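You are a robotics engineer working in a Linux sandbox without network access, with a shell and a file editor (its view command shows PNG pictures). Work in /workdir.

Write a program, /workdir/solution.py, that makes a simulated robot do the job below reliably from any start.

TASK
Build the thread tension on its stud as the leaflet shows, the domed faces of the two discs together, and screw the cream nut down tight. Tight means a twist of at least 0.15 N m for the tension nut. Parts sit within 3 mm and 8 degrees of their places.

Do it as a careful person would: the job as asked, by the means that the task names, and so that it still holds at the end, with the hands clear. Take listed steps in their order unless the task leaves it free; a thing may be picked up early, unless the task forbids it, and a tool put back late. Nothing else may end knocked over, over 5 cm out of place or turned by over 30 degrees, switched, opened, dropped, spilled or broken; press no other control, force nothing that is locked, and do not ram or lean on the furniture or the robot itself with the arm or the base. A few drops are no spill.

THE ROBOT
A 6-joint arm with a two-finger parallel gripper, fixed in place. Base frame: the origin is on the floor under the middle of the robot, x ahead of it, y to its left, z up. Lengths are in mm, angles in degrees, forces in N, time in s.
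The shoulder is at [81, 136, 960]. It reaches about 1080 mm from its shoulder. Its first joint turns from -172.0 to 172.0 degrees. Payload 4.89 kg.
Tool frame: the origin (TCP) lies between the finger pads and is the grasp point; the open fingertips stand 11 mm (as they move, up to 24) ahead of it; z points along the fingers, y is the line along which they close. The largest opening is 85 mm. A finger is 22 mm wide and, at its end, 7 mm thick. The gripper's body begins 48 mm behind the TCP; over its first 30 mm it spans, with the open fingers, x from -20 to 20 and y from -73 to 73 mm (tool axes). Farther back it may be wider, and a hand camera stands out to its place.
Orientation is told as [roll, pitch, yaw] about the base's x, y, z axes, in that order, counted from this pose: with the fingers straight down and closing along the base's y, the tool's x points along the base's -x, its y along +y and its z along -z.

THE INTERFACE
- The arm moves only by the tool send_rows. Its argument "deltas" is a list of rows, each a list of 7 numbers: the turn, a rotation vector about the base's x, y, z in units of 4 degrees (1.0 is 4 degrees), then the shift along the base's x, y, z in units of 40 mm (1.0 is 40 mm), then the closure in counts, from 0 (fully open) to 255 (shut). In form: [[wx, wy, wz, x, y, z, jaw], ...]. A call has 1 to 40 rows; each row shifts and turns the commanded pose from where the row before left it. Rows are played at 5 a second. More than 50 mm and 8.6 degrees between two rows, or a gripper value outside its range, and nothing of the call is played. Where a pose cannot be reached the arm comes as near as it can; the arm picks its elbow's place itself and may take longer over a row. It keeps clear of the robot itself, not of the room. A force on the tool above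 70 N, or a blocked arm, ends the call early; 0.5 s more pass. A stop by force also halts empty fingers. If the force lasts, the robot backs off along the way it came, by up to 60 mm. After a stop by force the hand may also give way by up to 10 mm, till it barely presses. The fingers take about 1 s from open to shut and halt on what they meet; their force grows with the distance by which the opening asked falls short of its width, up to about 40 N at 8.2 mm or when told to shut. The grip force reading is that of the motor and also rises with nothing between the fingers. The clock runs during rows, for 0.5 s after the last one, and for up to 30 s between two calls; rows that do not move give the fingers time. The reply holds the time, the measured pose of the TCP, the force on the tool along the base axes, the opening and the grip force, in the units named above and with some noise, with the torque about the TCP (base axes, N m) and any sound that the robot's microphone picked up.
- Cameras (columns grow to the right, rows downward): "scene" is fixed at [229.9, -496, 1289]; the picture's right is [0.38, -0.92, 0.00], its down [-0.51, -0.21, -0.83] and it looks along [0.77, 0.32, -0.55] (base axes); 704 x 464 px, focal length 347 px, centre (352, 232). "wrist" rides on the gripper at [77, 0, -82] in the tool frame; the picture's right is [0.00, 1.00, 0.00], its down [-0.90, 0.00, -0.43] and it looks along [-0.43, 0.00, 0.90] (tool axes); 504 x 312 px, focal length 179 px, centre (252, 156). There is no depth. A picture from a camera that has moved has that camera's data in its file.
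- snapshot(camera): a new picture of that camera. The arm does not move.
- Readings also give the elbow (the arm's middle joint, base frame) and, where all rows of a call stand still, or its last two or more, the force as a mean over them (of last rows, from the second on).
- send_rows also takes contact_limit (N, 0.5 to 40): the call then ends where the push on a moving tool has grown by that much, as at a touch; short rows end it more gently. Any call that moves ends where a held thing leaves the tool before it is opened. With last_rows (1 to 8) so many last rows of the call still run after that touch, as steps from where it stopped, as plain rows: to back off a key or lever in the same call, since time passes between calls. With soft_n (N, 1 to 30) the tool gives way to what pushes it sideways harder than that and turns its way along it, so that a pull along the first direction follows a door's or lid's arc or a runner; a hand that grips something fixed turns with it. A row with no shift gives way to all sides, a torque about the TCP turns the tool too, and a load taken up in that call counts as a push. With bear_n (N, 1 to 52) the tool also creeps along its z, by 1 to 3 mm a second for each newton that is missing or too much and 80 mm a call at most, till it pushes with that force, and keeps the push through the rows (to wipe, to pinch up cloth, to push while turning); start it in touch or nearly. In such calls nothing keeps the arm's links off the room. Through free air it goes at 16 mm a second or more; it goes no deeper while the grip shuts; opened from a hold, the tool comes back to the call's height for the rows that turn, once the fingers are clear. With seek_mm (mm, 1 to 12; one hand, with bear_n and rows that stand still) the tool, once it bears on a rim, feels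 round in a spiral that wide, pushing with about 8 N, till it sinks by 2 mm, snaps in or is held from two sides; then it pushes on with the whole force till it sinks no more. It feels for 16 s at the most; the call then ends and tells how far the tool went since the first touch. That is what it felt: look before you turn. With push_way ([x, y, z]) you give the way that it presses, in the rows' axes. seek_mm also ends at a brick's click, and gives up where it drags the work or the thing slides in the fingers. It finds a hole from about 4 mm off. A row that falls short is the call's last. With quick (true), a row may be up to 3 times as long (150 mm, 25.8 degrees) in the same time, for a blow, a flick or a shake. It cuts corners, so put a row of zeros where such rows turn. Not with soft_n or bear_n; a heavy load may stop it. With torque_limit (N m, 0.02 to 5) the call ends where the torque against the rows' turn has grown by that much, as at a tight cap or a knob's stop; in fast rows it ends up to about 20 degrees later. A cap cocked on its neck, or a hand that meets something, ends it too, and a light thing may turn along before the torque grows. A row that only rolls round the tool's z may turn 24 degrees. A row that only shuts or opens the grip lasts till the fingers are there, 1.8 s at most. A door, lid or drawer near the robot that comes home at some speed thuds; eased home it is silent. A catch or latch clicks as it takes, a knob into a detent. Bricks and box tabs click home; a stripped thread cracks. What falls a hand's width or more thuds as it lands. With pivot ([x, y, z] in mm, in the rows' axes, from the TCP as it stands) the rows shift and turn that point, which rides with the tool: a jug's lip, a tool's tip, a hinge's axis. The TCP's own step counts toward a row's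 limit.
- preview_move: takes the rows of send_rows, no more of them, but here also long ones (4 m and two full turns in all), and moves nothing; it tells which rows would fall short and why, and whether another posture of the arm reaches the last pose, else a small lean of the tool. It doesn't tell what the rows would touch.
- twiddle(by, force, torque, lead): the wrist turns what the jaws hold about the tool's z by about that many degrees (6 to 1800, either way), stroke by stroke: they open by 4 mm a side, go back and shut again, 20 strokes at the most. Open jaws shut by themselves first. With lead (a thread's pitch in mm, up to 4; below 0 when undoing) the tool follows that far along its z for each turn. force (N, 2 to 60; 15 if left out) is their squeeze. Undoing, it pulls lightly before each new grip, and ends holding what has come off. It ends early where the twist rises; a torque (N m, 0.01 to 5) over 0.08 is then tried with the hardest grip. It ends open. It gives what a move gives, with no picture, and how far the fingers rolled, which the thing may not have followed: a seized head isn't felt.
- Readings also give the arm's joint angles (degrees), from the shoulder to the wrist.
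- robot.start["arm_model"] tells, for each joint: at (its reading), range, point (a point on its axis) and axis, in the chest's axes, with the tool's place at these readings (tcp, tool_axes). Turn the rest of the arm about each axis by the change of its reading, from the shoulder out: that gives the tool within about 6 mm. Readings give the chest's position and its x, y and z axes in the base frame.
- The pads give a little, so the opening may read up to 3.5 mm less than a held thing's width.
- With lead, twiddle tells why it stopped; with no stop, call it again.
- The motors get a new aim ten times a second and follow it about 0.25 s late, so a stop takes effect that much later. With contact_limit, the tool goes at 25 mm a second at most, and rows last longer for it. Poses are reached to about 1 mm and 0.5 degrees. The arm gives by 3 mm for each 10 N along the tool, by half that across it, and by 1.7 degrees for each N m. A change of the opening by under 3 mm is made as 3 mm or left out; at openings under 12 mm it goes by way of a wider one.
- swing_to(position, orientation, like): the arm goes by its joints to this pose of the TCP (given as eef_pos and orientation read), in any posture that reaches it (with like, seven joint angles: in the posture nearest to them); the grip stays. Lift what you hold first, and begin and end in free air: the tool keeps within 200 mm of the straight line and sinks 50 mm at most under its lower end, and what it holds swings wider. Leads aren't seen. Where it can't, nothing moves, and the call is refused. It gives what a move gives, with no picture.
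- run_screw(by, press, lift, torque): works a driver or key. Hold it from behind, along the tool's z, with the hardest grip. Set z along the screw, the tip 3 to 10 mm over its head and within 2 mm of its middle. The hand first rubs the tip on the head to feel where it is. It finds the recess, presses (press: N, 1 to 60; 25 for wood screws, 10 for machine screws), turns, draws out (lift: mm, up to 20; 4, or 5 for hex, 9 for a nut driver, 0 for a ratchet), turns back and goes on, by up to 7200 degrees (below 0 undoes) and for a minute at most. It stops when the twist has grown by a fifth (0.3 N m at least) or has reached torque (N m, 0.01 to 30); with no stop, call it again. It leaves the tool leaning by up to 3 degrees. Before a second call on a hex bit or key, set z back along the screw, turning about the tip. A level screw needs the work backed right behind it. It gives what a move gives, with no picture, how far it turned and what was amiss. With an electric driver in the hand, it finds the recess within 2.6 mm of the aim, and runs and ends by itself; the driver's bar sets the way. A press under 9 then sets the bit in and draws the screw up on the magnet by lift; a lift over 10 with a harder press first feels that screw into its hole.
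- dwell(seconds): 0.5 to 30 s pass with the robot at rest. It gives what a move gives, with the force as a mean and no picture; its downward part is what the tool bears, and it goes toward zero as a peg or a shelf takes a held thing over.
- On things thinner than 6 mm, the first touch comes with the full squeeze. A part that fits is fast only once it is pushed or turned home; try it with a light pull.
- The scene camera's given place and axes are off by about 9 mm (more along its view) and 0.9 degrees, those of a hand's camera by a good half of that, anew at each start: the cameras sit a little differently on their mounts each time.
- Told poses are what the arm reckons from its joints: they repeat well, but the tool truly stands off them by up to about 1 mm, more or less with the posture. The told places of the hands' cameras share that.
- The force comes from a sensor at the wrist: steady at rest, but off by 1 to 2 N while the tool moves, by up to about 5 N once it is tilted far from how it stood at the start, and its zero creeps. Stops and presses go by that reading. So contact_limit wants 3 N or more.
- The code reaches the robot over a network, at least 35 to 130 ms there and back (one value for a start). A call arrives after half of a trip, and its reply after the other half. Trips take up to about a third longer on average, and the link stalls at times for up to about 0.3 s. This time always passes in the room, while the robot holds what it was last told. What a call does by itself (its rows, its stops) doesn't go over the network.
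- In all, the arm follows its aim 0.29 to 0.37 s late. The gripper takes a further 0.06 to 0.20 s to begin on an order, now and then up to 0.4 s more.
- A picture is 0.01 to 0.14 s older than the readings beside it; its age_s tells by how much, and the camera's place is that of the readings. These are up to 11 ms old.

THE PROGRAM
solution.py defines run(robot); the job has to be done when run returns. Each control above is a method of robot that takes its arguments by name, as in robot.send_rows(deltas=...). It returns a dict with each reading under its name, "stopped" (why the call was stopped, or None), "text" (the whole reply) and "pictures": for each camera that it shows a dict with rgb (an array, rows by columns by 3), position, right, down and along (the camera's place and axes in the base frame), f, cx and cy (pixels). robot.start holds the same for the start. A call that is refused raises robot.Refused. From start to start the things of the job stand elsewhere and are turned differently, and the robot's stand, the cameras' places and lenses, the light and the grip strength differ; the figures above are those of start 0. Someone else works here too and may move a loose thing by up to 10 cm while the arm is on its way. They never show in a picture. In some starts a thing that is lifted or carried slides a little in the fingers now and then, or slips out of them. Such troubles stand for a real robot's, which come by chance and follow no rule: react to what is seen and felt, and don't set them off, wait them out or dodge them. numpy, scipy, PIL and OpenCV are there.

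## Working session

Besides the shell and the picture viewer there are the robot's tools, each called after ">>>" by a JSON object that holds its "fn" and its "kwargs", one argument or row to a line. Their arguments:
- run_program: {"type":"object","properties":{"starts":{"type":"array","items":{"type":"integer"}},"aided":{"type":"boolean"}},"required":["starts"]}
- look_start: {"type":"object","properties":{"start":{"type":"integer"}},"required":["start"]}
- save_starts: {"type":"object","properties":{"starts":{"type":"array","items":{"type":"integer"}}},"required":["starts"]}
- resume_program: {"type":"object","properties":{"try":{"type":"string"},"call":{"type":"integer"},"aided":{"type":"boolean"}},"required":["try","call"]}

Start 0 reads:
time: 0.0
eef_pos: [567.5, 57.4, 1108.8]
orientation: [0.0, 0.0, 0.0]
force: [0.0, 0.0, 0.0]
moment: [0.0, 0.0, 0.0]
gripper_width: 85.1
grip_force: 0.1
joint angles: [-8.8, 0.3, 0.0, 94.7, 95.0, 90.0, -8.8]
elbow: [63.0, 6.8, 1385.0]
chest position: [-0.1, 0.0, 960.0]
chest axes: [[1.0, 0.0, 0.0], [0.0, 1.0, 0.0], [0.0, 0.0, 1.0]]
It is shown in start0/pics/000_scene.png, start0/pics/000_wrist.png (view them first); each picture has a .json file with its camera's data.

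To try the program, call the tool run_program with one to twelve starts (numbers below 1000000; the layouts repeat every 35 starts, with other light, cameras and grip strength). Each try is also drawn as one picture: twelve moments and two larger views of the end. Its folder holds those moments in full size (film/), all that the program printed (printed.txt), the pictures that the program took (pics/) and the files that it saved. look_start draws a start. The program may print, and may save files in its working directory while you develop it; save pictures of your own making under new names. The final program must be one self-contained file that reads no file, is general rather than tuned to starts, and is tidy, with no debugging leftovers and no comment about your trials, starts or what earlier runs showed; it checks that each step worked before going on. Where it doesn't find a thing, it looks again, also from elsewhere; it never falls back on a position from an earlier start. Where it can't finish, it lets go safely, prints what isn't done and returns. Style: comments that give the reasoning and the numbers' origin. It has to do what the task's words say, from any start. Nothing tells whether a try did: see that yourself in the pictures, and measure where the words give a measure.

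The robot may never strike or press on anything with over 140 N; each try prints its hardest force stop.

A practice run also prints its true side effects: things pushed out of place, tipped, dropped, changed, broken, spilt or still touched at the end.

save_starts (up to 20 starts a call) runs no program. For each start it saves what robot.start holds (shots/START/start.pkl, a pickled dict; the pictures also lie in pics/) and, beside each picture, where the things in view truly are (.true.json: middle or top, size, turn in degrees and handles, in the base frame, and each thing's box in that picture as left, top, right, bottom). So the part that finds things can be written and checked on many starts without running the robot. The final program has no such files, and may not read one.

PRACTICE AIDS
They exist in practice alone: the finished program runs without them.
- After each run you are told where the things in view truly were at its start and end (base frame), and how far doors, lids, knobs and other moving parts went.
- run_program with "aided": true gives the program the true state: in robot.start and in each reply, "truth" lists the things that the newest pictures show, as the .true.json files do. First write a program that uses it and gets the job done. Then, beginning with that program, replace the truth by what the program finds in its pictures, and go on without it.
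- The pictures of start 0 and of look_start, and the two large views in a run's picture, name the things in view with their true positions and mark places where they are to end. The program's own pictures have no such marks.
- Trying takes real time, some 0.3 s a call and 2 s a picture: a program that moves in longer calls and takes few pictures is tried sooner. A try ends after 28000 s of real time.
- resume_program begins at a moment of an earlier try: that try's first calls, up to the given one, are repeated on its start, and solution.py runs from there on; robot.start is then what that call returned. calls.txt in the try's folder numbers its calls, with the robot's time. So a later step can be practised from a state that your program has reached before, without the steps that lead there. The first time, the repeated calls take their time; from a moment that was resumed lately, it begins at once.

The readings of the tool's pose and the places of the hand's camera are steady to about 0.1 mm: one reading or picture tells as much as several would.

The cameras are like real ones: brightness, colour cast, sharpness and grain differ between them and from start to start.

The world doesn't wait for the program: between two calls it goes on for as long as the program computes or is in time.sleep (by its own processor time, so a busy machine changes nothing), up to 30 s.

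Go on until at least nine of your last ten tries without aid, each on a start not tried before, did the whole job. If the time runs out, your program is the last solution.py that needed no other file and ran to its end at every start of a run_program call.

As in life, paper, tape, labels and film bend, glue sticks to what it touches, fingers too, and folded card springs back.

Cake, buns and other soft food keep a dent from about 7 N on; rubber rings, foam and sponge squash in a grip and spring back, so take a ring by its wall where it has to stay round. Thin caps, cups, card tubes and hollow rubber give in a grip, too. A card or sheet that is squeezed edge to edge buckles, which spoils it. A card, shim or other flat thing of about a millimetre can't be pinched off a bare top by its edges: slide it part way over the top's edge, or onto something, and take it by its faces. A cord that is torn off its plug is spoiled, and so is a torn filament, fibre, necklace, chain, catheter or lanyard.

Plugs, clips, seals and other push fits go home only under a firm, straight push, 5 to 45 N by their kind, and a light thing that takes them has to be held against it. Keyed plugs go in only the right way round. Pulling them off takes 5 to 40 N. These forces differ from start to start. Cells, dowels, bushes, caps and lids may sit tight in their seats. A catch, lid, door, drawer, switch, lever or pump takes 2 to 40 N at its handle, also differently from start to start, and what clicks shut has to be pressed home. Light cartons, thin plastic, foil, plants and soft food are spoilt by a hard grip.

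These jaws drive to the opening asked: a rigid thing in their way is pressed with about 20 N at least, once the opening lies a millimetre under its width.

```bash
cd /workdir; ls -laR . | head -50; cat start0/pics/*.json; nproc; python3 -V
```

```text
.:
total 16
drwxr-xr-x  4 agent agent 4096 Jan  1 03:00 .
drwxr-xr-x 22 root  root  4096 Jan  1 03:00 ..
drwxr-xr-x  2 agent agent 4096 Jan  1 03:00 pics
drwxr-xr-x  3 agent agent 4096 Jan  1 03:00 start0

./pics:
total 8
drwxr-xr-x 2 agent agent 4096 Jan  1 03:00 .
drwxr-xr-x 4 agent agent 4096 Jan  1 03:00 ..

./start0:
total 12
drwxr-xr-x 3 agent agent 4096 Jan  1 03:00 .
drwxr-xr-x 4 agent agent 4096 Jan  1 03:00 ..
drwxr-xr-x 2 agent agent 4096 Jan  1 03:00 pics

./start0/pics:
total 616
drwxr-xr-x 2 agent agent   4096 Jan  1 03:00 .
drwxr-xr-x 3 agent agent   4096 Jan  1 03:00 ..
-rw-r--r-- 1 agent agent    196 Jan  1  1970 000_scene.json
-rw-r--r-- 1 agent agent 389111 Jan  1  1970 000_scene.png
-rw-r--r-- 1 agent agent    190 Jan  1  1970 000_wrist.json
-rw-r--r-- 1 agent agent 224309 Jan  1  1970 000_wrist.png
{"position": [229.9, -496.0, 1289.0], "right": [0.3819, -0.9242, 0.0], "down": [-0.5086, -0.2102, -0.8349], "along": [0.7717, 0.3188, -0.5504], "f": 347.2, "cx": 352.0, "cy": 232.0, "age_s": 0.09}{"position": [490.1, 57.2, 1190.2], "right": [-0.0007, 1.0, -0.0], "down": [0.9025, 0.0007, 0.4305], "along": [0.4305, 0.0003, -0.9025], "f": 178.7, "cx": 252.0, "cy": 156.0, "age_s": 0.095}2
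Python 3.13.15
```

View /workdir/start0/pics/000_scene.png

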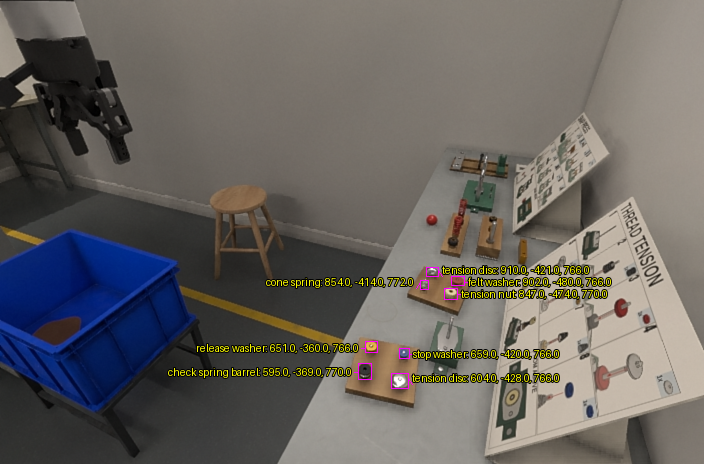

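View /workdir/start0/pics/000_wrist.png

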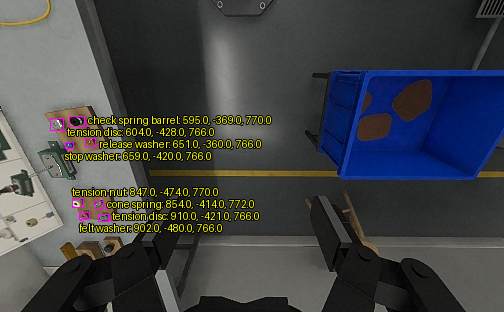

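>>> {"fn": "save_starts", "kwargs": {
  "starts": [0,1,2,3,4,5,6,7,8,9,10,11,12,13,14,15,16,17,18,19]
}}

```text
shots/0: start.pkl, pics/000_scene.true.json, pics/000_wrist.true.json
shots/1: start.pkl, pics/000_scene.true.json, pics/000_wrist.true.json
shots/2: start.pkl, pics/000_scene.true.json, pics/000_wrist.true.json
shots/3: start.pkl, pics/000_scene.true.json, pics/000_wrist.true.json
shots/4: start.pkl, pics/000_scene.true.json, pics/000_wrist.true.json
shots/5: start.pkl, pics/000_scene.true.json, pics/000_wrist.true.json
shots/6: start.pkl, pics/000_scene.true.json, pics/000_wrist.true.json
shots/7: start.pkl, pics/000_scene.true.json, pics/000_wrist.true.json
shots/8: start.pkl, pics/000_scene.true.json, pics/000_wrist.true.json
shots/9: start.pkl, pics/000_scene.true.json, pics/000_wrist.true.json
shots/10: start.pkl, pics/000_scene.true.json, pics/000_wrist.true.json
shots/11: start.pkl, pics/000_scene.true.json, pics/000_wrist.true.json
shots/12: start.pkl, pics/000_scene.true.json, pics/000_wrist.true.json
shots/13: start.pkl, pics/000_scene.true.json, pics/000_wrist.true.json
shots/14: start.pkl, pics/000_scene.true.json, pics/000_wrist.true.json
shots/15: start.pkl, pics/000_scene.true.json, pics/000_wrist.true.json
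shots/16: start.pkl, pics/000_scene.true.json, pics/000_wrist.true.json
shots/17: start.pkl, pics/000_scene.true.json, pics/000_wrist.true.json
shots/18: start.pkl, pics/000_scene.true.json, pics/000_wrist.true.json
shots/19: start.pkl, pics/000_scene.true.json, pics/000_wrist.true.json
```

>>> {"fn": "look_start", "kwargs": {
  "start": 1
}}

```text
time: 0.0
eef_pos: [87.0, -426.5, 1086.1]
orientation: [0.0, 0.0, 0.0]
force: [0.0, 0.0, 0.0]
moment: [0.0, 0.0, 0.0]
gripper_width: 85.3
grip_force: 0.0
joint angles: [-104.6, -11.3, 0.0, 108.4, 97.1, 90.0, -104.6]
elbow: [88.1, 77.9, 1376.9]
chest position: [-0.0, -0.1, 960.0]
chest axes: [[1.0, 0.0, 0.0], [0.0, 1.0, 0.0], [0.0, 0.0, 1.0]]
pictures: runs/002_start1/pics/000_scene.png, runs/002_start1/pics/000_wrist.png
```

```bash
cd /workdir; ls -R shots/0; cat shots/0/pics/000_scene.true.json; echo; cat shots/0/pics/000_wrist.true.json; echo; python3 -c "
import pickle
s=pickle.load(open('shots/0/start.pkl','rb'))
for k,v in s.items():
    if k=='pictures':
        for c,p in v.items(): print(c,{a:(b if a!='rgb' else b.shape) for a,b in p.items()})
    else: print(k,v)
"
```

```text
shots/0:
pics
start.pkl

shots/0/pics:
000_scene.json
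000_scene.png
000_scene.true.json
000_wrist.json
000_wrist.png
000_wrist.true.json
{"time_s": 0.0, "things": [{"name": "check spring barrel", "centre": [595.0, -369.0, 770.0], "size": [22.0, 21.0, 12.0], "yaw": -172.0, "tilt": 0, "foot_top_z": [764.0, 776.0], "box": [358, 363, 371, 379]}, {"name": "felt washer", "centre": [902.0, -480.0, 766.0], "size": [28.0, 27.0, 4.0], "yaw": 173.0, "tilt": 0, "foot_top_z": [764.0, 768.0], "box": [451, 276, 464, 285]}, {"name": "tension disc", "centre": [604.0, -428.0, 766.0], "size": [28.0, 27.0, 4.0], "yaw": -172.0, "tilt": 0, "foot_top_z": [764.0, 768.0], "box": [391, 373, 408, 388]}, {"name": "tension disc", "centre": [910.0, -421.0, 766.0], "size": [28.0, 27.0, 4.0], "yaw": 173.0, "tilt": 180, "foot_top_z": [764.0, 768.0], "box": [426, 267, 438, 276]}, {"name": "release washer", "centre": [651.0, -360.0, 766.0], "size": [21.0, 20.0, 4.0], "yaw": -172.0, "tilt": 0, "foot_top_z": [764.0, 768.0], "box": [365, 341, 377, 352]}, {"name": "cone spring", "centre": [854.0, -414.0, 772.0], "size": [20.0, 19.0, 16.0], "yaw": 173.0, "tilt": 0, "foot_top_z": [764.0, 780.0], "box": [420, 280, 428, 289]}, {"name": "stop washer", "centre": [659.0, -420.0, 766.0], "size": [18.0, 17.0, 4.0], "yaw": -172.0, "tilt": 0, "foot_top_z": [764.0, 768.0], "box": [399, 348, 409, 358]}, {"name": "tension nut", "centre": [847.0, -474.0, 770.0], "size": [25.0, 25.0, 12.0], "yaw": 173.0, "tilt": 0, "foot_top_z": [764.0, 776.0], "box": [444, 288, 457, 299]}]}
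{"time_s": 0.0, "things": [{"name": "check spring barrel", "centre": [595.0, -369.0, 770.0], "size": [22.0, 21.0, 12.0], "yaw": -172.0, "tilt": 0, "foot_top_z": [764.0, 776.0], "box": [69, 116, 84, 126]}, {"name": "felt washer", "centre": [902.0, -480.0, 766.0], "size": [28.0, 27.0, 4.0], "yaw": 173.0, "tilt": 0, "foot_top_z": [764.0, 768.0], "box": [79, 212, 89, 219]}, {"name": "tension disc", "centre": [604.0, -428.0, 766.0], "size": [28.0, 27.0, 4.0], "yaw": -172.0, "tilt": 0, "foot_top_z": [764.0, 768.0], "box": [50, 118, 63, 130]}, {"name": "tension disc", "centre": [910.0, -421.0, 766.0], "size": [28.0, 27.0, 4.0], "yaw": 173.0, "tilt": 180, "foot_top_z": [764.0, 768.0], "box": [98, 214, 108, 221]}, {"name": "release washer", "centre": [651.0, -360.0, 766.0], "size": [21.0, 20.0, 4.0], "yaw": -172.0, "tilt": 0, "foot_top_z": [764.0, 768.0], "box": [85, 138, 95, 146]}, {"name": "cone spring", "centre": [854.0, -414.0, 772.0], "size": [20.0, 19.0, 16.0], "yaw": 173.0, "tilt": 0, "foot_top_z": [764.0, 780.0], "box": [94, 201, 103, 208]}, {"name": "stop washer", "centre": [659.0, -420.0, 766.0], "size": [18.0, 17.0, 4.0], "yaw": -172.0, "tilt": 0, "foot_top_z": [764.0, 768.0], "box": [65, 142, 73, 148]}, {"name": "tension nut", "centre": [847.0, -474.0, 770.0], "size": [25.0, 25.0, 12.0], "yaw": 173.0, "tilt": 0, "foot_top_z": [764.0, 776.0], "box": [72, 198, 83, 207]}]}
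stopped None
text time: 0.0
eef_pos: [567.5, 57.4, 1108.8]
orientation: [0.0, 0.0, 0.0]
force: [0.0, 0.0, 0.0]
moment: [0.0, 0.0, 0.0]
gripper_width: 85.1
grip_force: 0.1
joint angles: [-8.8, 0.3, 0.0, 94.7, 95.0, 90.0, -8.8]
elbow: [63.0, 6.8, 1385.0]
chest position: [-0.1, 0.0, 960.0]
chest axes: [[1.0, 0.0, 0.0], [0.0, 1.0, 0.0], [0.0, 0.0, 1.0]]
time 0.0
eef_pos [567.5, 57.4, 1108.8]
orientation [0.0, 0.0, 0.0]
force [0.0, 0.0, 0.0]
moment [0.0, 0.0, 0.0]
gripper_width 85.1
grip_force 0.1
joint angles [-8.8, 0.3, 0.0, 94.7, 95.0, 90.0, -8.8]
elbow [63.0, 6.8, 1385.0]
chest position [-0.1, 0.0, 960.0]
chest axes [[1.0, 0.0, 0.0], [0.0, 1.0, 0.0], [0.0, 0.0, 1.0]]
scene {'position': array([ 229.9, -496. , 1289. ]), 'right': array([ 0.3819, -0.9242,  0.    ]), 'down': array([-0.5086, -0.2102, -0.8349]), 'along': array([ 0.7717,  0.3188, -0.5504]), 'f': 347.2, 'cx': 352.0, 'cy': 232.0, 'age_s': 0.09, 'rgb': (464, 704, 3)}
wrist {'position': array([ 490.1,   57.2, 1190.2]), 'right': array([-7.e-04,  1.e+00, -0.e+00]), 'down': array([9.025e-01, 7.000e-04, 4.305e-01]), 'along': array([ 4.305e-01,  3.000e-04, -9.025e-01]), 'f': 178.7, 'cx': 252.0, 'cy': 156.0, 'age_s': 0.095, 'rgb': (312, 504, 3)}
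arm_model {'at': [-8.78, 0.32, 0.0, 94.68, 95.0, 89.96, -8.75], 'range': [[-170.0, 170.0], [-95.0, 112.0], [0.0, 0.0], [2.0, 164.0], [-66.0, 273.0], [-170.0, 170.0], [-175.0, 175.0]], 'point': [[60.0, 0.0, 0.0], [81.1, 136.4, 0.0], [81.1, 136.4, 0.0], [63.4, 6.6, 425.0], [449.4, -53.1, 390.8], [468.8, 72.5, 390.8], [567.6, 57.3, 290.8]], 'axis': [[0.0, 0.0, 1.0], [0.1526, 0.9883, 0.0], [0.0, 0.0, 0.0], [0.1526, 0.9883, 0.0], [-0.1526, -0.9883, 0.0], [-0.9883, 0.1526, 0.0], [0.0001, 0.0007, -1.0]], 'slides': [False, False, False, False, False, False, False], 'tcp': [567.6, 57.4, 148.8], 'tool_axes': [[-1.0, 0.0005, -0.0001], [0.0005, 1.0, 0.0007], [0.0001, 0.0007, -1.0]]}
```

View /workdir/runs/002_start1/pics/000_scene.png

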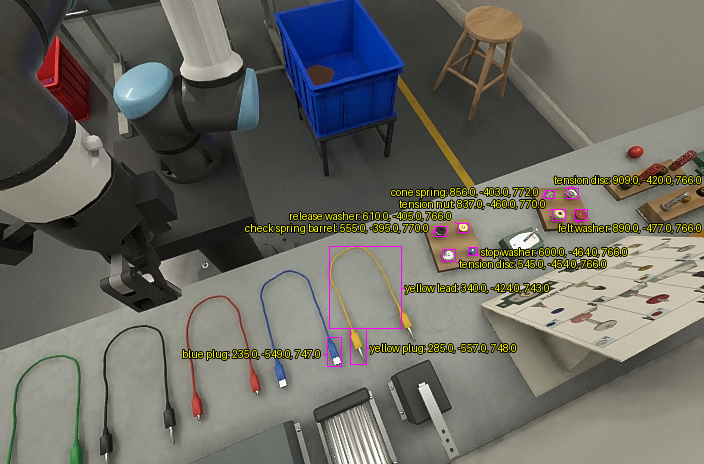

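View /workdir/runs/002_start1/pics/000_wrist.png

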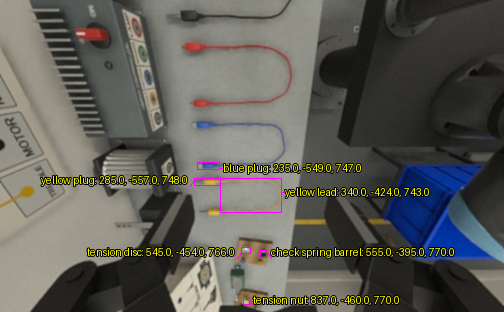

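>>> {"fn": "save_starts", "kwargs": {
  "starts": [20,21,22,23,24,25,26,27,28,29,30,31,32,33,34]
}}

```text
shots/20: start.pkl, pics/000_scene.true.json, pics/000_wrist.true.json
shots/21: start.pkl, pics/000_scene.true.json, pics/000_wrist.true.json
shots/22: start.pkl, pics/000_scene.true.json, pics/000_wrist.true.json
shots/23: start.pkl, pics/000_scene.true.json, pics/000_wrist.true.json
shots/24: start.pkl, pics/000_scene.true.json, pics/000_wrist.true.json
shots/25: start.pkl, pics/000_scene.true.json, pics/000_wrist.true.json
shots/26: start.pkl, pics/000_scene.true.json, pics/000_wrist.true.json
shots/27: start.pkl, pics/000_scene.true.json, pics/000_wrist.true.json
shots/28: start.pkl, pics/000_scene.true.json, pics/000_wrist.true.json
shots/29: start.pkl, pics/000_scene.true.json, pics/000_wrist.true.json
shots/30: start.pkl, pics/000_scene.true.json, pics/000_wrist.true.json
shots/31: start.pkl, pics/000_scene.true.json, pics/000_wrist.true.json
shots/32: start.pkl, pics/000_scene.true.json, pics/000_wrist.true.json
shots/33: start.pkl, pics/000_scene.true.json, pics/000_wrist.true.json
shots/34: start.pkl, pics/000_scene.true.json, pics/000_wrist.true.json
```

```bash
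cd /workdir; mkdir -p dev; cat > dev/ov.py <<'E'
import pickle, json, numpy as np
from PIL import Image
for s in range(35):
    st=pickle.load(open(f'shots/{s}/start.pkl','rb'))
    t=json.load(open(f'shots/{s}/pics/000_scene.true.json'))['things']
    print(s, st['eef_pos'], st['orientation'], st['joint angles'], 'cam',st['pictures']['scene']['position'], st['pictures']['scene']['f'], st['pictures']['wrist']['f'], st['chest position'])
    print('    ', [(x['name'][:7],[int(v) for v in x['centre']],x.get('tilt'),x.get('yaw')) for x in t if any(k in x['name'] for k in ['washer','tension','spring'])])
for k in range(4):
    W=Image.new('RGB',(704*3,464*3))
    for i in range(9):
        s=k*9+i
        if s>=35: break
        st=pickle.load(open(f'shots/{s}/start.pkl','rb'))
        W.paste(Image.fromarray(st['pictures']['scene']['rgb']),(704*(i%3),464*(i//3)))
    W.save(f'dev/ov{k}.png')
E
python3 dev/ov.py
```

```text
0 [567.5, 57.4, 1108.8] [0.0, 0.0, 0.0] [-8.8, 0.3, 0.0, 94.7, 95.0, 90.0, -8.8] cam [ 229.9 -496.  1289. ] 347.2 178.7 [-0.1, 0.0, 960.0]
     [('check s', [595, -369, 770], 0, -172.0), ('felt wa', [902, -480, 766], 0, 173.0), ('tension', [604, -428, 766], 0, -172.0), ('tension', [910, -421, 766], 180, 173.0), ('release', [651, -360, 766], 0, -172.0), ('cone sp', [854, -414, 772], 0, 173.0), ('stop wa', [659, -420, 766], 0, -172.0), ('tension', [847, -474, 770], 0, 173.0)]
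1 [87.0, -426.5, 1086.1] [0.0, 0.0, 0.0] [-104.6, -11.3, 0.0, 108.4, 97.1, 90.0, -104.6] cam [ 222.1 -644.7 1444.5] 325.8 178.7 [-0.0, -0.1, 960.0]
     [('check s', [555, -395, 770], 0, 170.0), ('felt wa', [890, -477, 766], 0, 162.0), ('tension', [545, -454, 766], 0, 170.0), ('tension', [909, -420, 766], 180, 162.0), ('release', [610, -405, 766], 0, 170.0), ('cone sp', [856, -403, 772], 0, 162.0), ('stop wa', [600, -464, 766], 0, 170.0), ('tension', [837, -460, 770], 0, 162.0)]
2 [73.0, 494.8, 1104.2] [0.0, 0.0, 0.0] [72.8, -1.8, 0.0, 97.5, 95.7, 90.0, 72.8] cam [ 224.3 -638.  1295. ] 336.9 178.7 [0.2, -0.0, 960.0]
     [('check s', [330, 565, 770], 0, -88.0), ('felt wa', [349, 854, 766], 0, -123.0), ('tension', [390, 567, 766], 0, -88.0), ('tension', [299, 886, 766], 180, -123.0), ('release', [328, 621, 766], 0, -88.0), ('cone sp', [269, 839, 772], 0, -123.0), ('tension', [319, 807, 770], 0, -123.0)]
3 [630.9, -89.0, 1018.1] [0.0, 0.0, 0.0] [-22.3, 11.9, 0.0, 95.3, 107.2, 90.0, -22.3] cam [ 229.7 -651.7 1447.9] 235.9 178.7 [0.0, 0.0, 959.9]
     [('check s', [509, -411, 770], 0, -152.0), ('felt wa', [948, -448, 766], 0, -154.0), ('tension', [537, -463, 766], 0, -152.0), ('tension', [922, -394, 766], 180, -154.0), ('release', [558, -384, 766], 0, -152.0), ('cone sp', [872, -419, 772], 0, -154.0), ('stop wa', [587, -437, 766], 0, -152.0), ('tension', [898, -473, 770], 0, -154.0)]
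4 [344.9, -285.6, 1079.1] [-0.1, 0.0, 0.0] [-64.5, -14.8, 0.0, 112.1, 97.4, 90.0, -64.5] cam [  60.8 -651.  1289.2] 235.9 178.7 [0.0, -0.0, 960.1]
     [('check s', [477, -453, 770], 0, -155.0), ('felt wa', [801, -489, 766], 0, 168.0), ('tension', [502, -507, 766], 0, -155.0), ('tension', [813, -430, 766], 180, 168.0), ('release', [528, -429, 766], 0, -155.0), ('stop wa', [553, -484, 766], 0, -155.0), ('tension', [746, -477, 770], 0, 168.0)]
5 [546.1, 126.8, 1081.0] [0.0, 0.0, 0.0] [-0.9, -0.4, 0.0, 99.5, 99.1, 90.0, -0.9] cam [ 228.8 -641.8 1451.5] 279.8 178.7 [0.2, 0.0, 960.1]
     [('check s', [320, 528, 770], 0, -116.0), ('tension', [374, 502, 766], 0, -116.0), ('stop wa', [399, 552, 766], 0, -116.0), ('tension', [340, 765, 770], 0, -71.0)]
6 [-6.5, 560.4, 1119.1] [0.0, 0.0, 0.0] [83.0, 7.7, 0.0, 85.2, 92.9, 90.0, 83.1] cam [ 222.2 -487.9 1292.5] 290.1 178.7 [-0.0, -0.2, 960.0]
     [('check s', [381, 496, 770], 0, -86.0), ('tension', [441, 501, 766], 0, -86.0), ('tension', [361, 933, 766], 180, -109.0), ('cone sp', [343, 880, 772], 0, -109.0)]
7 [448.2, -441.0, 1045.1] [0.0, 0.0, 0.0] [-61.8, 12.2, 0.0, 90.8, 103.0, 90.0, -61.8] cam [ 399.7  487.7 1292.5] 272.5 178.7 [0.1, 0.0, 960.2]
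     [('check s', [557, -467, 770], 0, -172.0), ('felt wa', [881, -453, 766], 0, -161.0), ('tension', [565, -527, 766], 0, -172.0), ('tension', [862, -396, 766], 180, -161.0), ('release', [612, -460, 766], 0, -172.0), ('stop wa', [620, -519, 766], 0, -172.0), ('tension', [828, -471, 770], 0, -161.0)]
8 [371.9, 250.5, 1069.8] [0.0, 0.0, 0.0] [19.2, -15.1, 0.0, 113.6, 98.5, 90.0, 19.2] cam [ 223.8  646.8 1444.2] 323.3 178.7 [-0.1, -0.1, 960.0]
     [('check s', [248, 580, 770], 0, -93.0), ('felt wa', [366, 867, 766], 0, -111.0), ('tension', [308, 578, 766], 0, -93.0), ('tension', [310, 888, 766], 180, -111.0), ('release', [250, 636, 766], 0, -93.0), ('cone sp', [290, 836, 772], 0, -111.0), ('stop wa', [310, 634, 766], 0, -93.0), ('tension', [346, 815, 770], 0, -111.0)]
9 [134.4, -463.6, 1063.6] [0.0, 0.0, 0.0] [-97.5, -4.6, 0.0, 106.1, 101.5, 90.0, -97.4] cam [  52.6  639.8 1448.8] 321.6 178.7 [0.1, -0.1, 960.0]
     [('check s', [537, -307, 770], 0, 169.0), ('tension', [525, -365, 766], 0, 169.0), ('tension', [859, -431, 770], 0, -178.0)]
10 [325.7, -484.8, 1101.9] [0.0, 0.0, 0.1] [-75.3, 6.3, 0.0, 89.4, 95.7, 90.0, -75.3] cam [ 221.4  487.4 1294.6] 353.9 178.7 [-0.1, -0.1, 960.0]
     [('check s', [533, -389, 770], 0, -160.0), ('felt wa', [877, -457, 766], 0, 175.0), ('tension', [554, -445, 766], 0, -160.0), ('tension', [882, -398, 766], 180, 175.0), ('release', [586, -370, 766], 0, -160.0), ('cone sp', [826, -393, 772], 0, 175.0), ('tension', [822, -453, 770], 0, 175.0)]
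11 [391.9, 364.8, 1045.5] [-0.1, 0.0, 0.0] [32.0, -0.6, 0.0, 105.0, 104.3, 90.0, 32.0] cam [ 215.2 -639.7 1450.3] 306.2 178.7 [-0.2, 0.1, 959.9]
     [('check s', [294, 549, 770], 0, -122.0), ('felt wa', [401, 837, 766], 0, -86.0), ('tension', [345, 518, 766], 0, -122.0), ('tension', [341, 833, 766], 180, -86.0), ('release', [323, 597, 766], 0, -122.0), ('cone sp', [345, 777, 772], 0, -86.0), ('stop wa', [374, 565, 766], 0, -122.0), ('tension', [405, 781, 770], 0, -86.0)]
12 [219.3, 489.9, 1029.2] [0.0, -0.1, 0.0] [56.9, 3.0, 0.0, 103.8, 106.8, 90.1, 57.0] cam [  48.4 -490.3 1447.9] 354.6 178.7 [-0.1, -0.1, 960.1]
     [('check s', [263, 557, 770], 0, -105.0), ('felt wa', [405, 870, 766], 0, -84.0), ('tension', [321, 542, 766], 0, -105.0), ('tension', [346, 864, 766], 180, -84.0), ('release', [277, 611, 766], 0, -105.0), ('cone sp', [351, 808, 772], 0, -84.0), ('stop wa', [335, 596, 766], 0, -105.0), ('tension', [411, 814, 770], 0, -84.0)]
13 [417.2, -214.5, 1098.4] [0.0, 0.3, 0.0] [-49.6, -12.9, 0.0, 107.8, 94.7, 90.2, -49.6] cam [ 231.1  493.7 1294.7] 312.4 178.7 [-0.1, 0.1, 960.0]
     [('check s', [479, -398, 770], 0, 170.0), ('felt wa', [773, -382, 766], 0, 171.0), ('tension', [469, -457, 766], 0, 170.0), ('tension', [782, -322, 766], 180, 171.0), ('release', [534, -408, 766], 0, 170.0), ('cone sp', [726, -314, 772], 0, 171.0), ('stop wa', [524, -467, 766], 0, 170.0), ('tension', [718, -373, 770], 0, 171.0)]
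14 [517.2, 31.7, 1112.0] [0.0, 0.0, 0.0] [-13.1, -7.2, 0.0, 101.2, 94.1, 90.0, -13.0] cam [ 225.4  638.6 1294. ] 275.9 178.7 [-0.0, -0.0, 960.1]
     [('check s', [605, -381, 770], 0, 174.0), ('felt wa', [873, -425, 766], 0, 166.0), ('tension', [599, -441, 766], 0, 174.0), ('tension', [887, -367, 766], 180, 166.0), ('release', [661, -387, 766], 0, 174.0), ('stop wa', [655, -446, 766], 0, 174.0), ('tension', [818, -411, 770], 0, 166.0)]
15 [556.8, -224.1, 1063.6] [0.0, 0.0, 0.0] [-38.5, 5.9, 0.0, 95.4, 101.4, 90.0, -38.6] cam [ 411.   643.9 1453.9] 263.2 178.7 [0.0, 0.1, 959.9]
     [('check s', [611, -313, 770], 0, 146.0), ('felt wa', [892, -381, 766], 0, -153.0), ('tension', [578, -363, 766], 0, 146.0), ('tension', [865, -328, 766], 180, -153.0), ('release', [658, -344, 766], 0, 146.0), ('cone sp', [815, -353, 772], 0, -153.0), ('stop wa', [624, -394, 766], 0, 146.0), ('tension', [842, -406, 770], 0, -153.0)]
16 [177.4, -481.1, 1059.4] [0.0, -0.1, 0.0] [-92.0, -0.9, 0.0, 103.2, 102.3, 89.9, -92.0] cam [ 404.8  639.5 1450.7] 348.4 178.7 [0.0, 0.1, 960.2]
     [('check s', [463, -341, 770], 0, -160.0), ('tension', [484, -397, 766], 0, -160.0), ('tension', [851, -351, 766], 180, -169.0), ('release', [516, -322, 766], 0, -160.0), ('tension', [808, -421, 770], 0, -169.0)]
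17 [183.9, -407.9, 1077.8] [0.0, 0.0, 0.0] [-91.4, -11.3, 0.0, 109.7, 98.4, 90.0, -91.4] cam [ 406.9  639.2 1295.3] 296.4 178.7 [-0.2, 0.2, 960.1]
     [('check s', [406, -345, 770], 0, -163.0), ('tension', [424, -402, 766], 0, -163.0), ('release', [459, -328, 766], 0, -163.0), ('tension', [715, -447, 770], 0, 153.0)]
18 [559.1, 43.1, 1122.9] [0.0, -0.1, 0.0] [-10.6, -1.2, 0.0, 94.2, 93.0, 90.0, -10.6] cam [  60.5 -502.1 1449.1] 235.9 178.7 [-0.0, -0.0, 959.9]
     [('check s', [480, -437, 770], 0, 176.0), ('felt wa', [865, -488, 766], 0, 172.0), ('tension', [476, -496, 766], 0, 176.0), ('tension', [873, -428, 766], 180, 172.0), ('release', [536, -440, 766], 0, 176.0), ('cone sp', [818, -420, 772], 0, 172.0), ('stop wa', [532, -500, 766], 0, 176.0), ('tension', [809, -480, 770], 0, 172.0)]
19 [572.0, -249.1, 1096.2] [-0.1, 0.0, 0.0] [-39.5, 8.6, 0.0, 87.6, 96.2, 90.1, -39.5] cam [  57.7  640.3 1292.9] 319.2 178.7 [-0.1, 0.0, 960.0]
     [('check s', [480, -389, 770], 0, 165.0), ('tension', [464, -447, 766], 0, 165.0), ('tension', [836, -409, 766], 180, -158.0), ('release', [534, -404, 766], 0, 165.0), ('cone sp', [784, -430, 772], 0, -158.0), ('stop wa', [518, -462, 766], 0, 165.0), ('tension', [807, -485, 770], 0, -158.0)]
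20 [325.1, -336.5, 1102.6] [0.0, 0.0, 0.1] [-70.0, -11.4, 0.0, 106.1, 94.7, 90.1, -70.1] cam [ 401.1  639.2 1289.3] 302.1 178.7 [0.0, -0.1, 959.9]
     [('check s', [614, -317, 770], 0, 142.0), ('felt wa', [885, -447, 766], 0, -175.0), ('tension', [577, -364, 766], 0, 142.0), ('tension', [880, -387, 766], 180, -175.0), ('tension', [829, -452, 770], 0, -175.0)]
21 [106.8, 623.9, 1076.3] [-0.1, 0.1, 0.1] [73.3, 16.8, 0.0, 80.4, 97.1, 90.0, 73.3] cam [ 406.9 -639.3 1296.6] 258.8 178.7 [0.1, -0.2, 960.0]
     [('felt wa', [14, 592, 766], 0, 38.0), ('tension', [286, 814, 766], 0, 81.0), ('tension', [51, 545, 766], 180, 38.0), ('release', [336, 749, 766], 0, 81.0), ('cone sp', [95, 580, 772], 0, 38.0), ('stop wa', [277, 759, 766], 0, 81.0), ('tension', [58, 627, 770], 0, 38.0), ('return ', [-74, 418, 789], 0, 45.0)]
22 [225.0, 368.8, 1024.0] [0.0, 0.0, 0.0] [46.5, -13.0, 0.0, 119.0, 106.0, 90.0, 46.5] cam [ 221.  -487.3 1297.2] 269.1 178.7 [-0.0, 0.1, 959.9]
     [('check s', [273, 551, 770], 0, -83.0), ('felt wa', [382, 905, 766], 0, -67.0), ('tension', [332, 559, 766], 0, -83.0), ('tension', [327, 882, 766], 180, -67.0), ('release', [266, 606, 766], 0, -83.0), ('cone sp', [348, 830, 772], 0, -67.0), ('stop wa', [325, 614, 766], 0, -83.0), ('tension', [404, 853, 770], 0, -67.0)]
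23 [158.5, 531.9, 1067.7] [0.0, 0.0, 0.1] [65.2, 5.3, 0.0, 95.5, 100.8, 90.0, 65.1] cam [ 396.1 -638.5 1292. ] 317.6 178.7 [-0.1, 0.0, 959.8]
     [('check s', [245, 615, 770], 0, -91.0), ('felt wa', [377, 885, 766], 0, -89.0), ('tension', [305, 614, 766], 0, -91.0), ('tension', [317, 884, 766], 180, -89.0), ('release', [246, 671, 766], 0, -91.0), ('cone sp', [317, 828, 772], 0, -89.0), ('stop wa', [306, 670, 766], 0, -91.0), ('tension', [377, 829, 770], 0, -89.0)]
24 [555.3, 72.8, 1034.8] [-0.1, 0.0, 0.0] [-7.1, 0.8, 0.0, 105.2, 106.0, 90.1, -7.1] cam [  58.8  642.9 1289.9] 302.3 178.7 [-0.1, -0.1, 960.1]
     [('check s', [546, -322, 770], 0, -179.0), ('felt wa', [893, -403, 766], 0, 151.0), ('tension', [548, -382, 766], 0, -179.0), ('tension', [922, -350, 766], 180, 151.0), ('release', [602, -321, 766], 0, -179.0), ('cone sp', [873, -323, 772], 0, 151.0), ('stop wa', [604, -381, 766], 0, -179.0), ('tension', [844, -376, 770], 0, 151.0)]
25 [155.2, 539.9, 1015.1] [0.0, 0.0, 0.0] [65.8, 8.1, 0.0, 100.3, 108.4, 90.0, 65.9] cam [  55.8 -490.6 1289.5] 293.5 178.7 [0.2, 0.1, 959.9]
     [('check s', [289, 486, 770], 0, -112.0), ('felt wa', [392, 880, 766], 0, -89.0), ('tension', [344, 463, 766], 0, -112.0), ('tension', [332, 879, 766], 180, -89.0), ('release', [310, 538, 766], 0, -112.0), ('cone sp', [332, 823, 772], 0, -89.0), ('stop wa', [366, 515, 766], 0, -112.0), ('tension', [392, 824, 770], 0, -89.0)]
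26 [555.9, 65.2, 1063.8] [0.0, 0.2, -0.1] [-8.0, -0.2, 0.0, 101.8, 101.5, 90.0, -7.9] cam [ 397.3 -639.6 1289.1] 288.9 178.7 [-0.1, 0.1, 960.1]
     [('check s', [819, 263, 770], 0, -27.0), ('felt wa', [427, 376, 766], 0, 2.0), ('tension', [847, 317, 766], 0, -27.0), ('tension', [430, 316, 766], 180, 2.0), ('release', [769, 289, 766], 0, -27.0), ('cone sp', [486, 318, 772], 0, 2.0), ('stop wa', [797, 342, 766], 0, -27.0), ('tension', [483, 378, 770], 0, 2.0)]
27 [413.6, -466.0, 1105.6] [0.1, 0.0, -0.1] [-66.0, 10.7, 0.0, 83.7, 94.3, 90.0, -66.0] cam [ 222.6 -641.6 1446.8] 347.4 178.7 [-0.3, 0.0, 960.0]
     [('check s', [451, -431, 770], 0, 173.0), ('felt wa', [821, -458, 766], 0, 171.0), ('tension', [443, -491, 766], 0, 173.0), ('tension', [830, -399, 766], 180, 171.0), ('release', [506, -438, 766], 0, 173.0), ('cone sp', [774, -390, 772], 0, 171.0), ('stop wa', [499, -498, 766], 0, 173.0), ('tension', [765, -449, 770], 0, 171.0)]
28 [83.2, 468.3, 1037.2] [0.0, 0.0, 0.0] [70.5, -3.8, 0.0, 109.3, 105.5, 90.0, 70.6] cam [ 396.7 -638.1 1452.7] 312.7 178.7 [0.2, 0.0, 960.1]
     [('check s', [275, 556, 770], 0, -94.0), ('felt wa', [387, 915, 766], 0, -86.0), ('tension', [334, 551, 766], 0, -94.0), ('tension', [327, 911, 766], 180, -86.0), ('release', [279, 612, 766], 0, -94.0), ('cone sp', [332, 855, 772], 0, -86.0), ('stop wa', [338, 607, 766], 0, -94.0), ('tension', [391, 860, 770], 0, -86.0)]
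29 [214.1, -484.5, 1058.8] [0.0, 0.0, 0.0] [-87.6, 1.0, 0.0, 101.3, 102.4, 90.0, -87.6] cam [ 396.1  638.5 1291.8] 305.9 178.7 [0.2, -0.1, 960.1]
     [('check s', [567, -337, 770], 0, 179.0), ('felt wa', [932, -384, 766], 0, 180.0), ('tension', [566, -397, 766], 0, 179.0), ('tension', [932, -324, 766], 180, 180.0), ('release', [623, -338, 766], 0, 179.0), ('cone sp', [876, -323, 772], 0, 180.0), ('tension', [876, -383, 770], 0, 180.0)]
30 [503.1, -188.5, 1049.9] [0.0, 0.0, 0.0] [-39.2, -2.5, 0.0, 106.2, 103.7, 90.0, -39.2] cam [ 218.8  488.2 1291.1] 303.2 178.7 [0.1, 0.2, 960.0]
     [('check s', [547, -314, 770], 0, -175.0), ('felt wa', [897, -419, 766], 0, 173.0), ('tension', [553, -374, 766], 0, -175.0), ('tension', [904, -360, 766], 180, 173.0), ('release', [603, -309, 766], 0, -175.0), ('cone sp', [849, -353, 772], 0, 173.0), ('stop wa', [608, -369, 766], 0, -175.0), ('tension', [841, -412, 770], 0, 173.0)]
31 [486.6, -388.4, 1096.4] [0.0, 0.0, 0.0] [-55.7, 9.7, 0.0, 86.3, 95.9, 90.0, -55.7] cam [ 397.5  480.9 1295. ] 339.7 178.7 [0.1, -0.1, 959.9]
     [('check s', [405, -460, 770], 0, -178.0), ('felt wa', [820, -482, 766], 0, -168.0), ('tension', [407, -520, 766], 0, -178.0), ('tension', [808, -423, 766], 180, -168.0), ('release', [461, -457, 766], 0, -178.0), ('cone sp', [753, -435, 772], 0, -168.0), ('stop wa', [463, -517, 766], 0, -178.0), ('tension', [766, -494, 770], 0, -168.0)]
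32 [475.2, -256.6, 1065.5] [0.0, 0.0, 0.0] [-47.6, -2.0, 0.0, 103.4, 101.4, 90.0, -47.7] cam [ 223.2 -499.3 1443.7] 309.7 178.7 [0.0, 0.0, 960.1]
     [('check s', [292, -836, 770], 0, -95.0), ('felt wa', [338, -442, 766], 0, -84.0), ('tension', [351, -841, 766], 0, -95.0), ('tension', [278, -448, 766], 180, -84.0), ('release', [296, -780, 766], 0, -95.0), ('cone sp', [284, -504, 772], 0, -84.0), ('stop wa', [356, -785, 766], 0, -95.0), ('tension', [343, -498, 770], 0, -84.0), ('return ', [348, -243, 789], 0, -90.0)]
33 [-154.7, 551.2, 1015.5] [0.0, 0.0, 0.0] [98.2, 13.8, 0.0, 93.3, 107.1, 90.0, 98.2] cam [ 214.5  503.1 1284.9] 235.9 178.7 [-0.0, -0.2, 960.2]
     [('check s', [311, 578, 770], 0, -99.0), ('felt wa', [349, 891, 766], 0, -70.0), ('tension', [371, 569, 766], 0, -99.0), ('tension', [293, 871, 766], 180, -70.0), ('release', [320, 633, 766], 0, -99.0), ('cone sp', [311, 818, 772], 0, -70.0), ('stop wa', [379, 624, 766], 0, -99.0), ('tension', [368, 838, 770], 0, -70.0)]
34 [546.3, -231.6, 1072.9] [0.0, 0.0, 0.1] [-39.9, 4.8, 0.0, 95.2, 100.1, 90.0, -39.9] cam [ 402.2 -644.7 1444.5] 235.9 178.7 [-0.0, -0.1, 960.0]
     [('check s', [306, -802, 770], 0, -89.0), ('felt wa', [334, -401, 766], 0, -59.0), ('tension', [366, -801, 766], 0, -89.0), ('tension', [282, -433, 766], 180, -59.0), ('release', [305, -746, 766], 0, -89.0), ('cone sp', [311, -480, 772], 0, -59.0), ('stop wa', [365, -745, 766], 0, -89.0), ('tension', [363, -449, 770], 0, -59.0), ('return ', [348, -243, 789], 0, -90.0), ('return ', [348, -131, 789], 0, -90.0)]
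```

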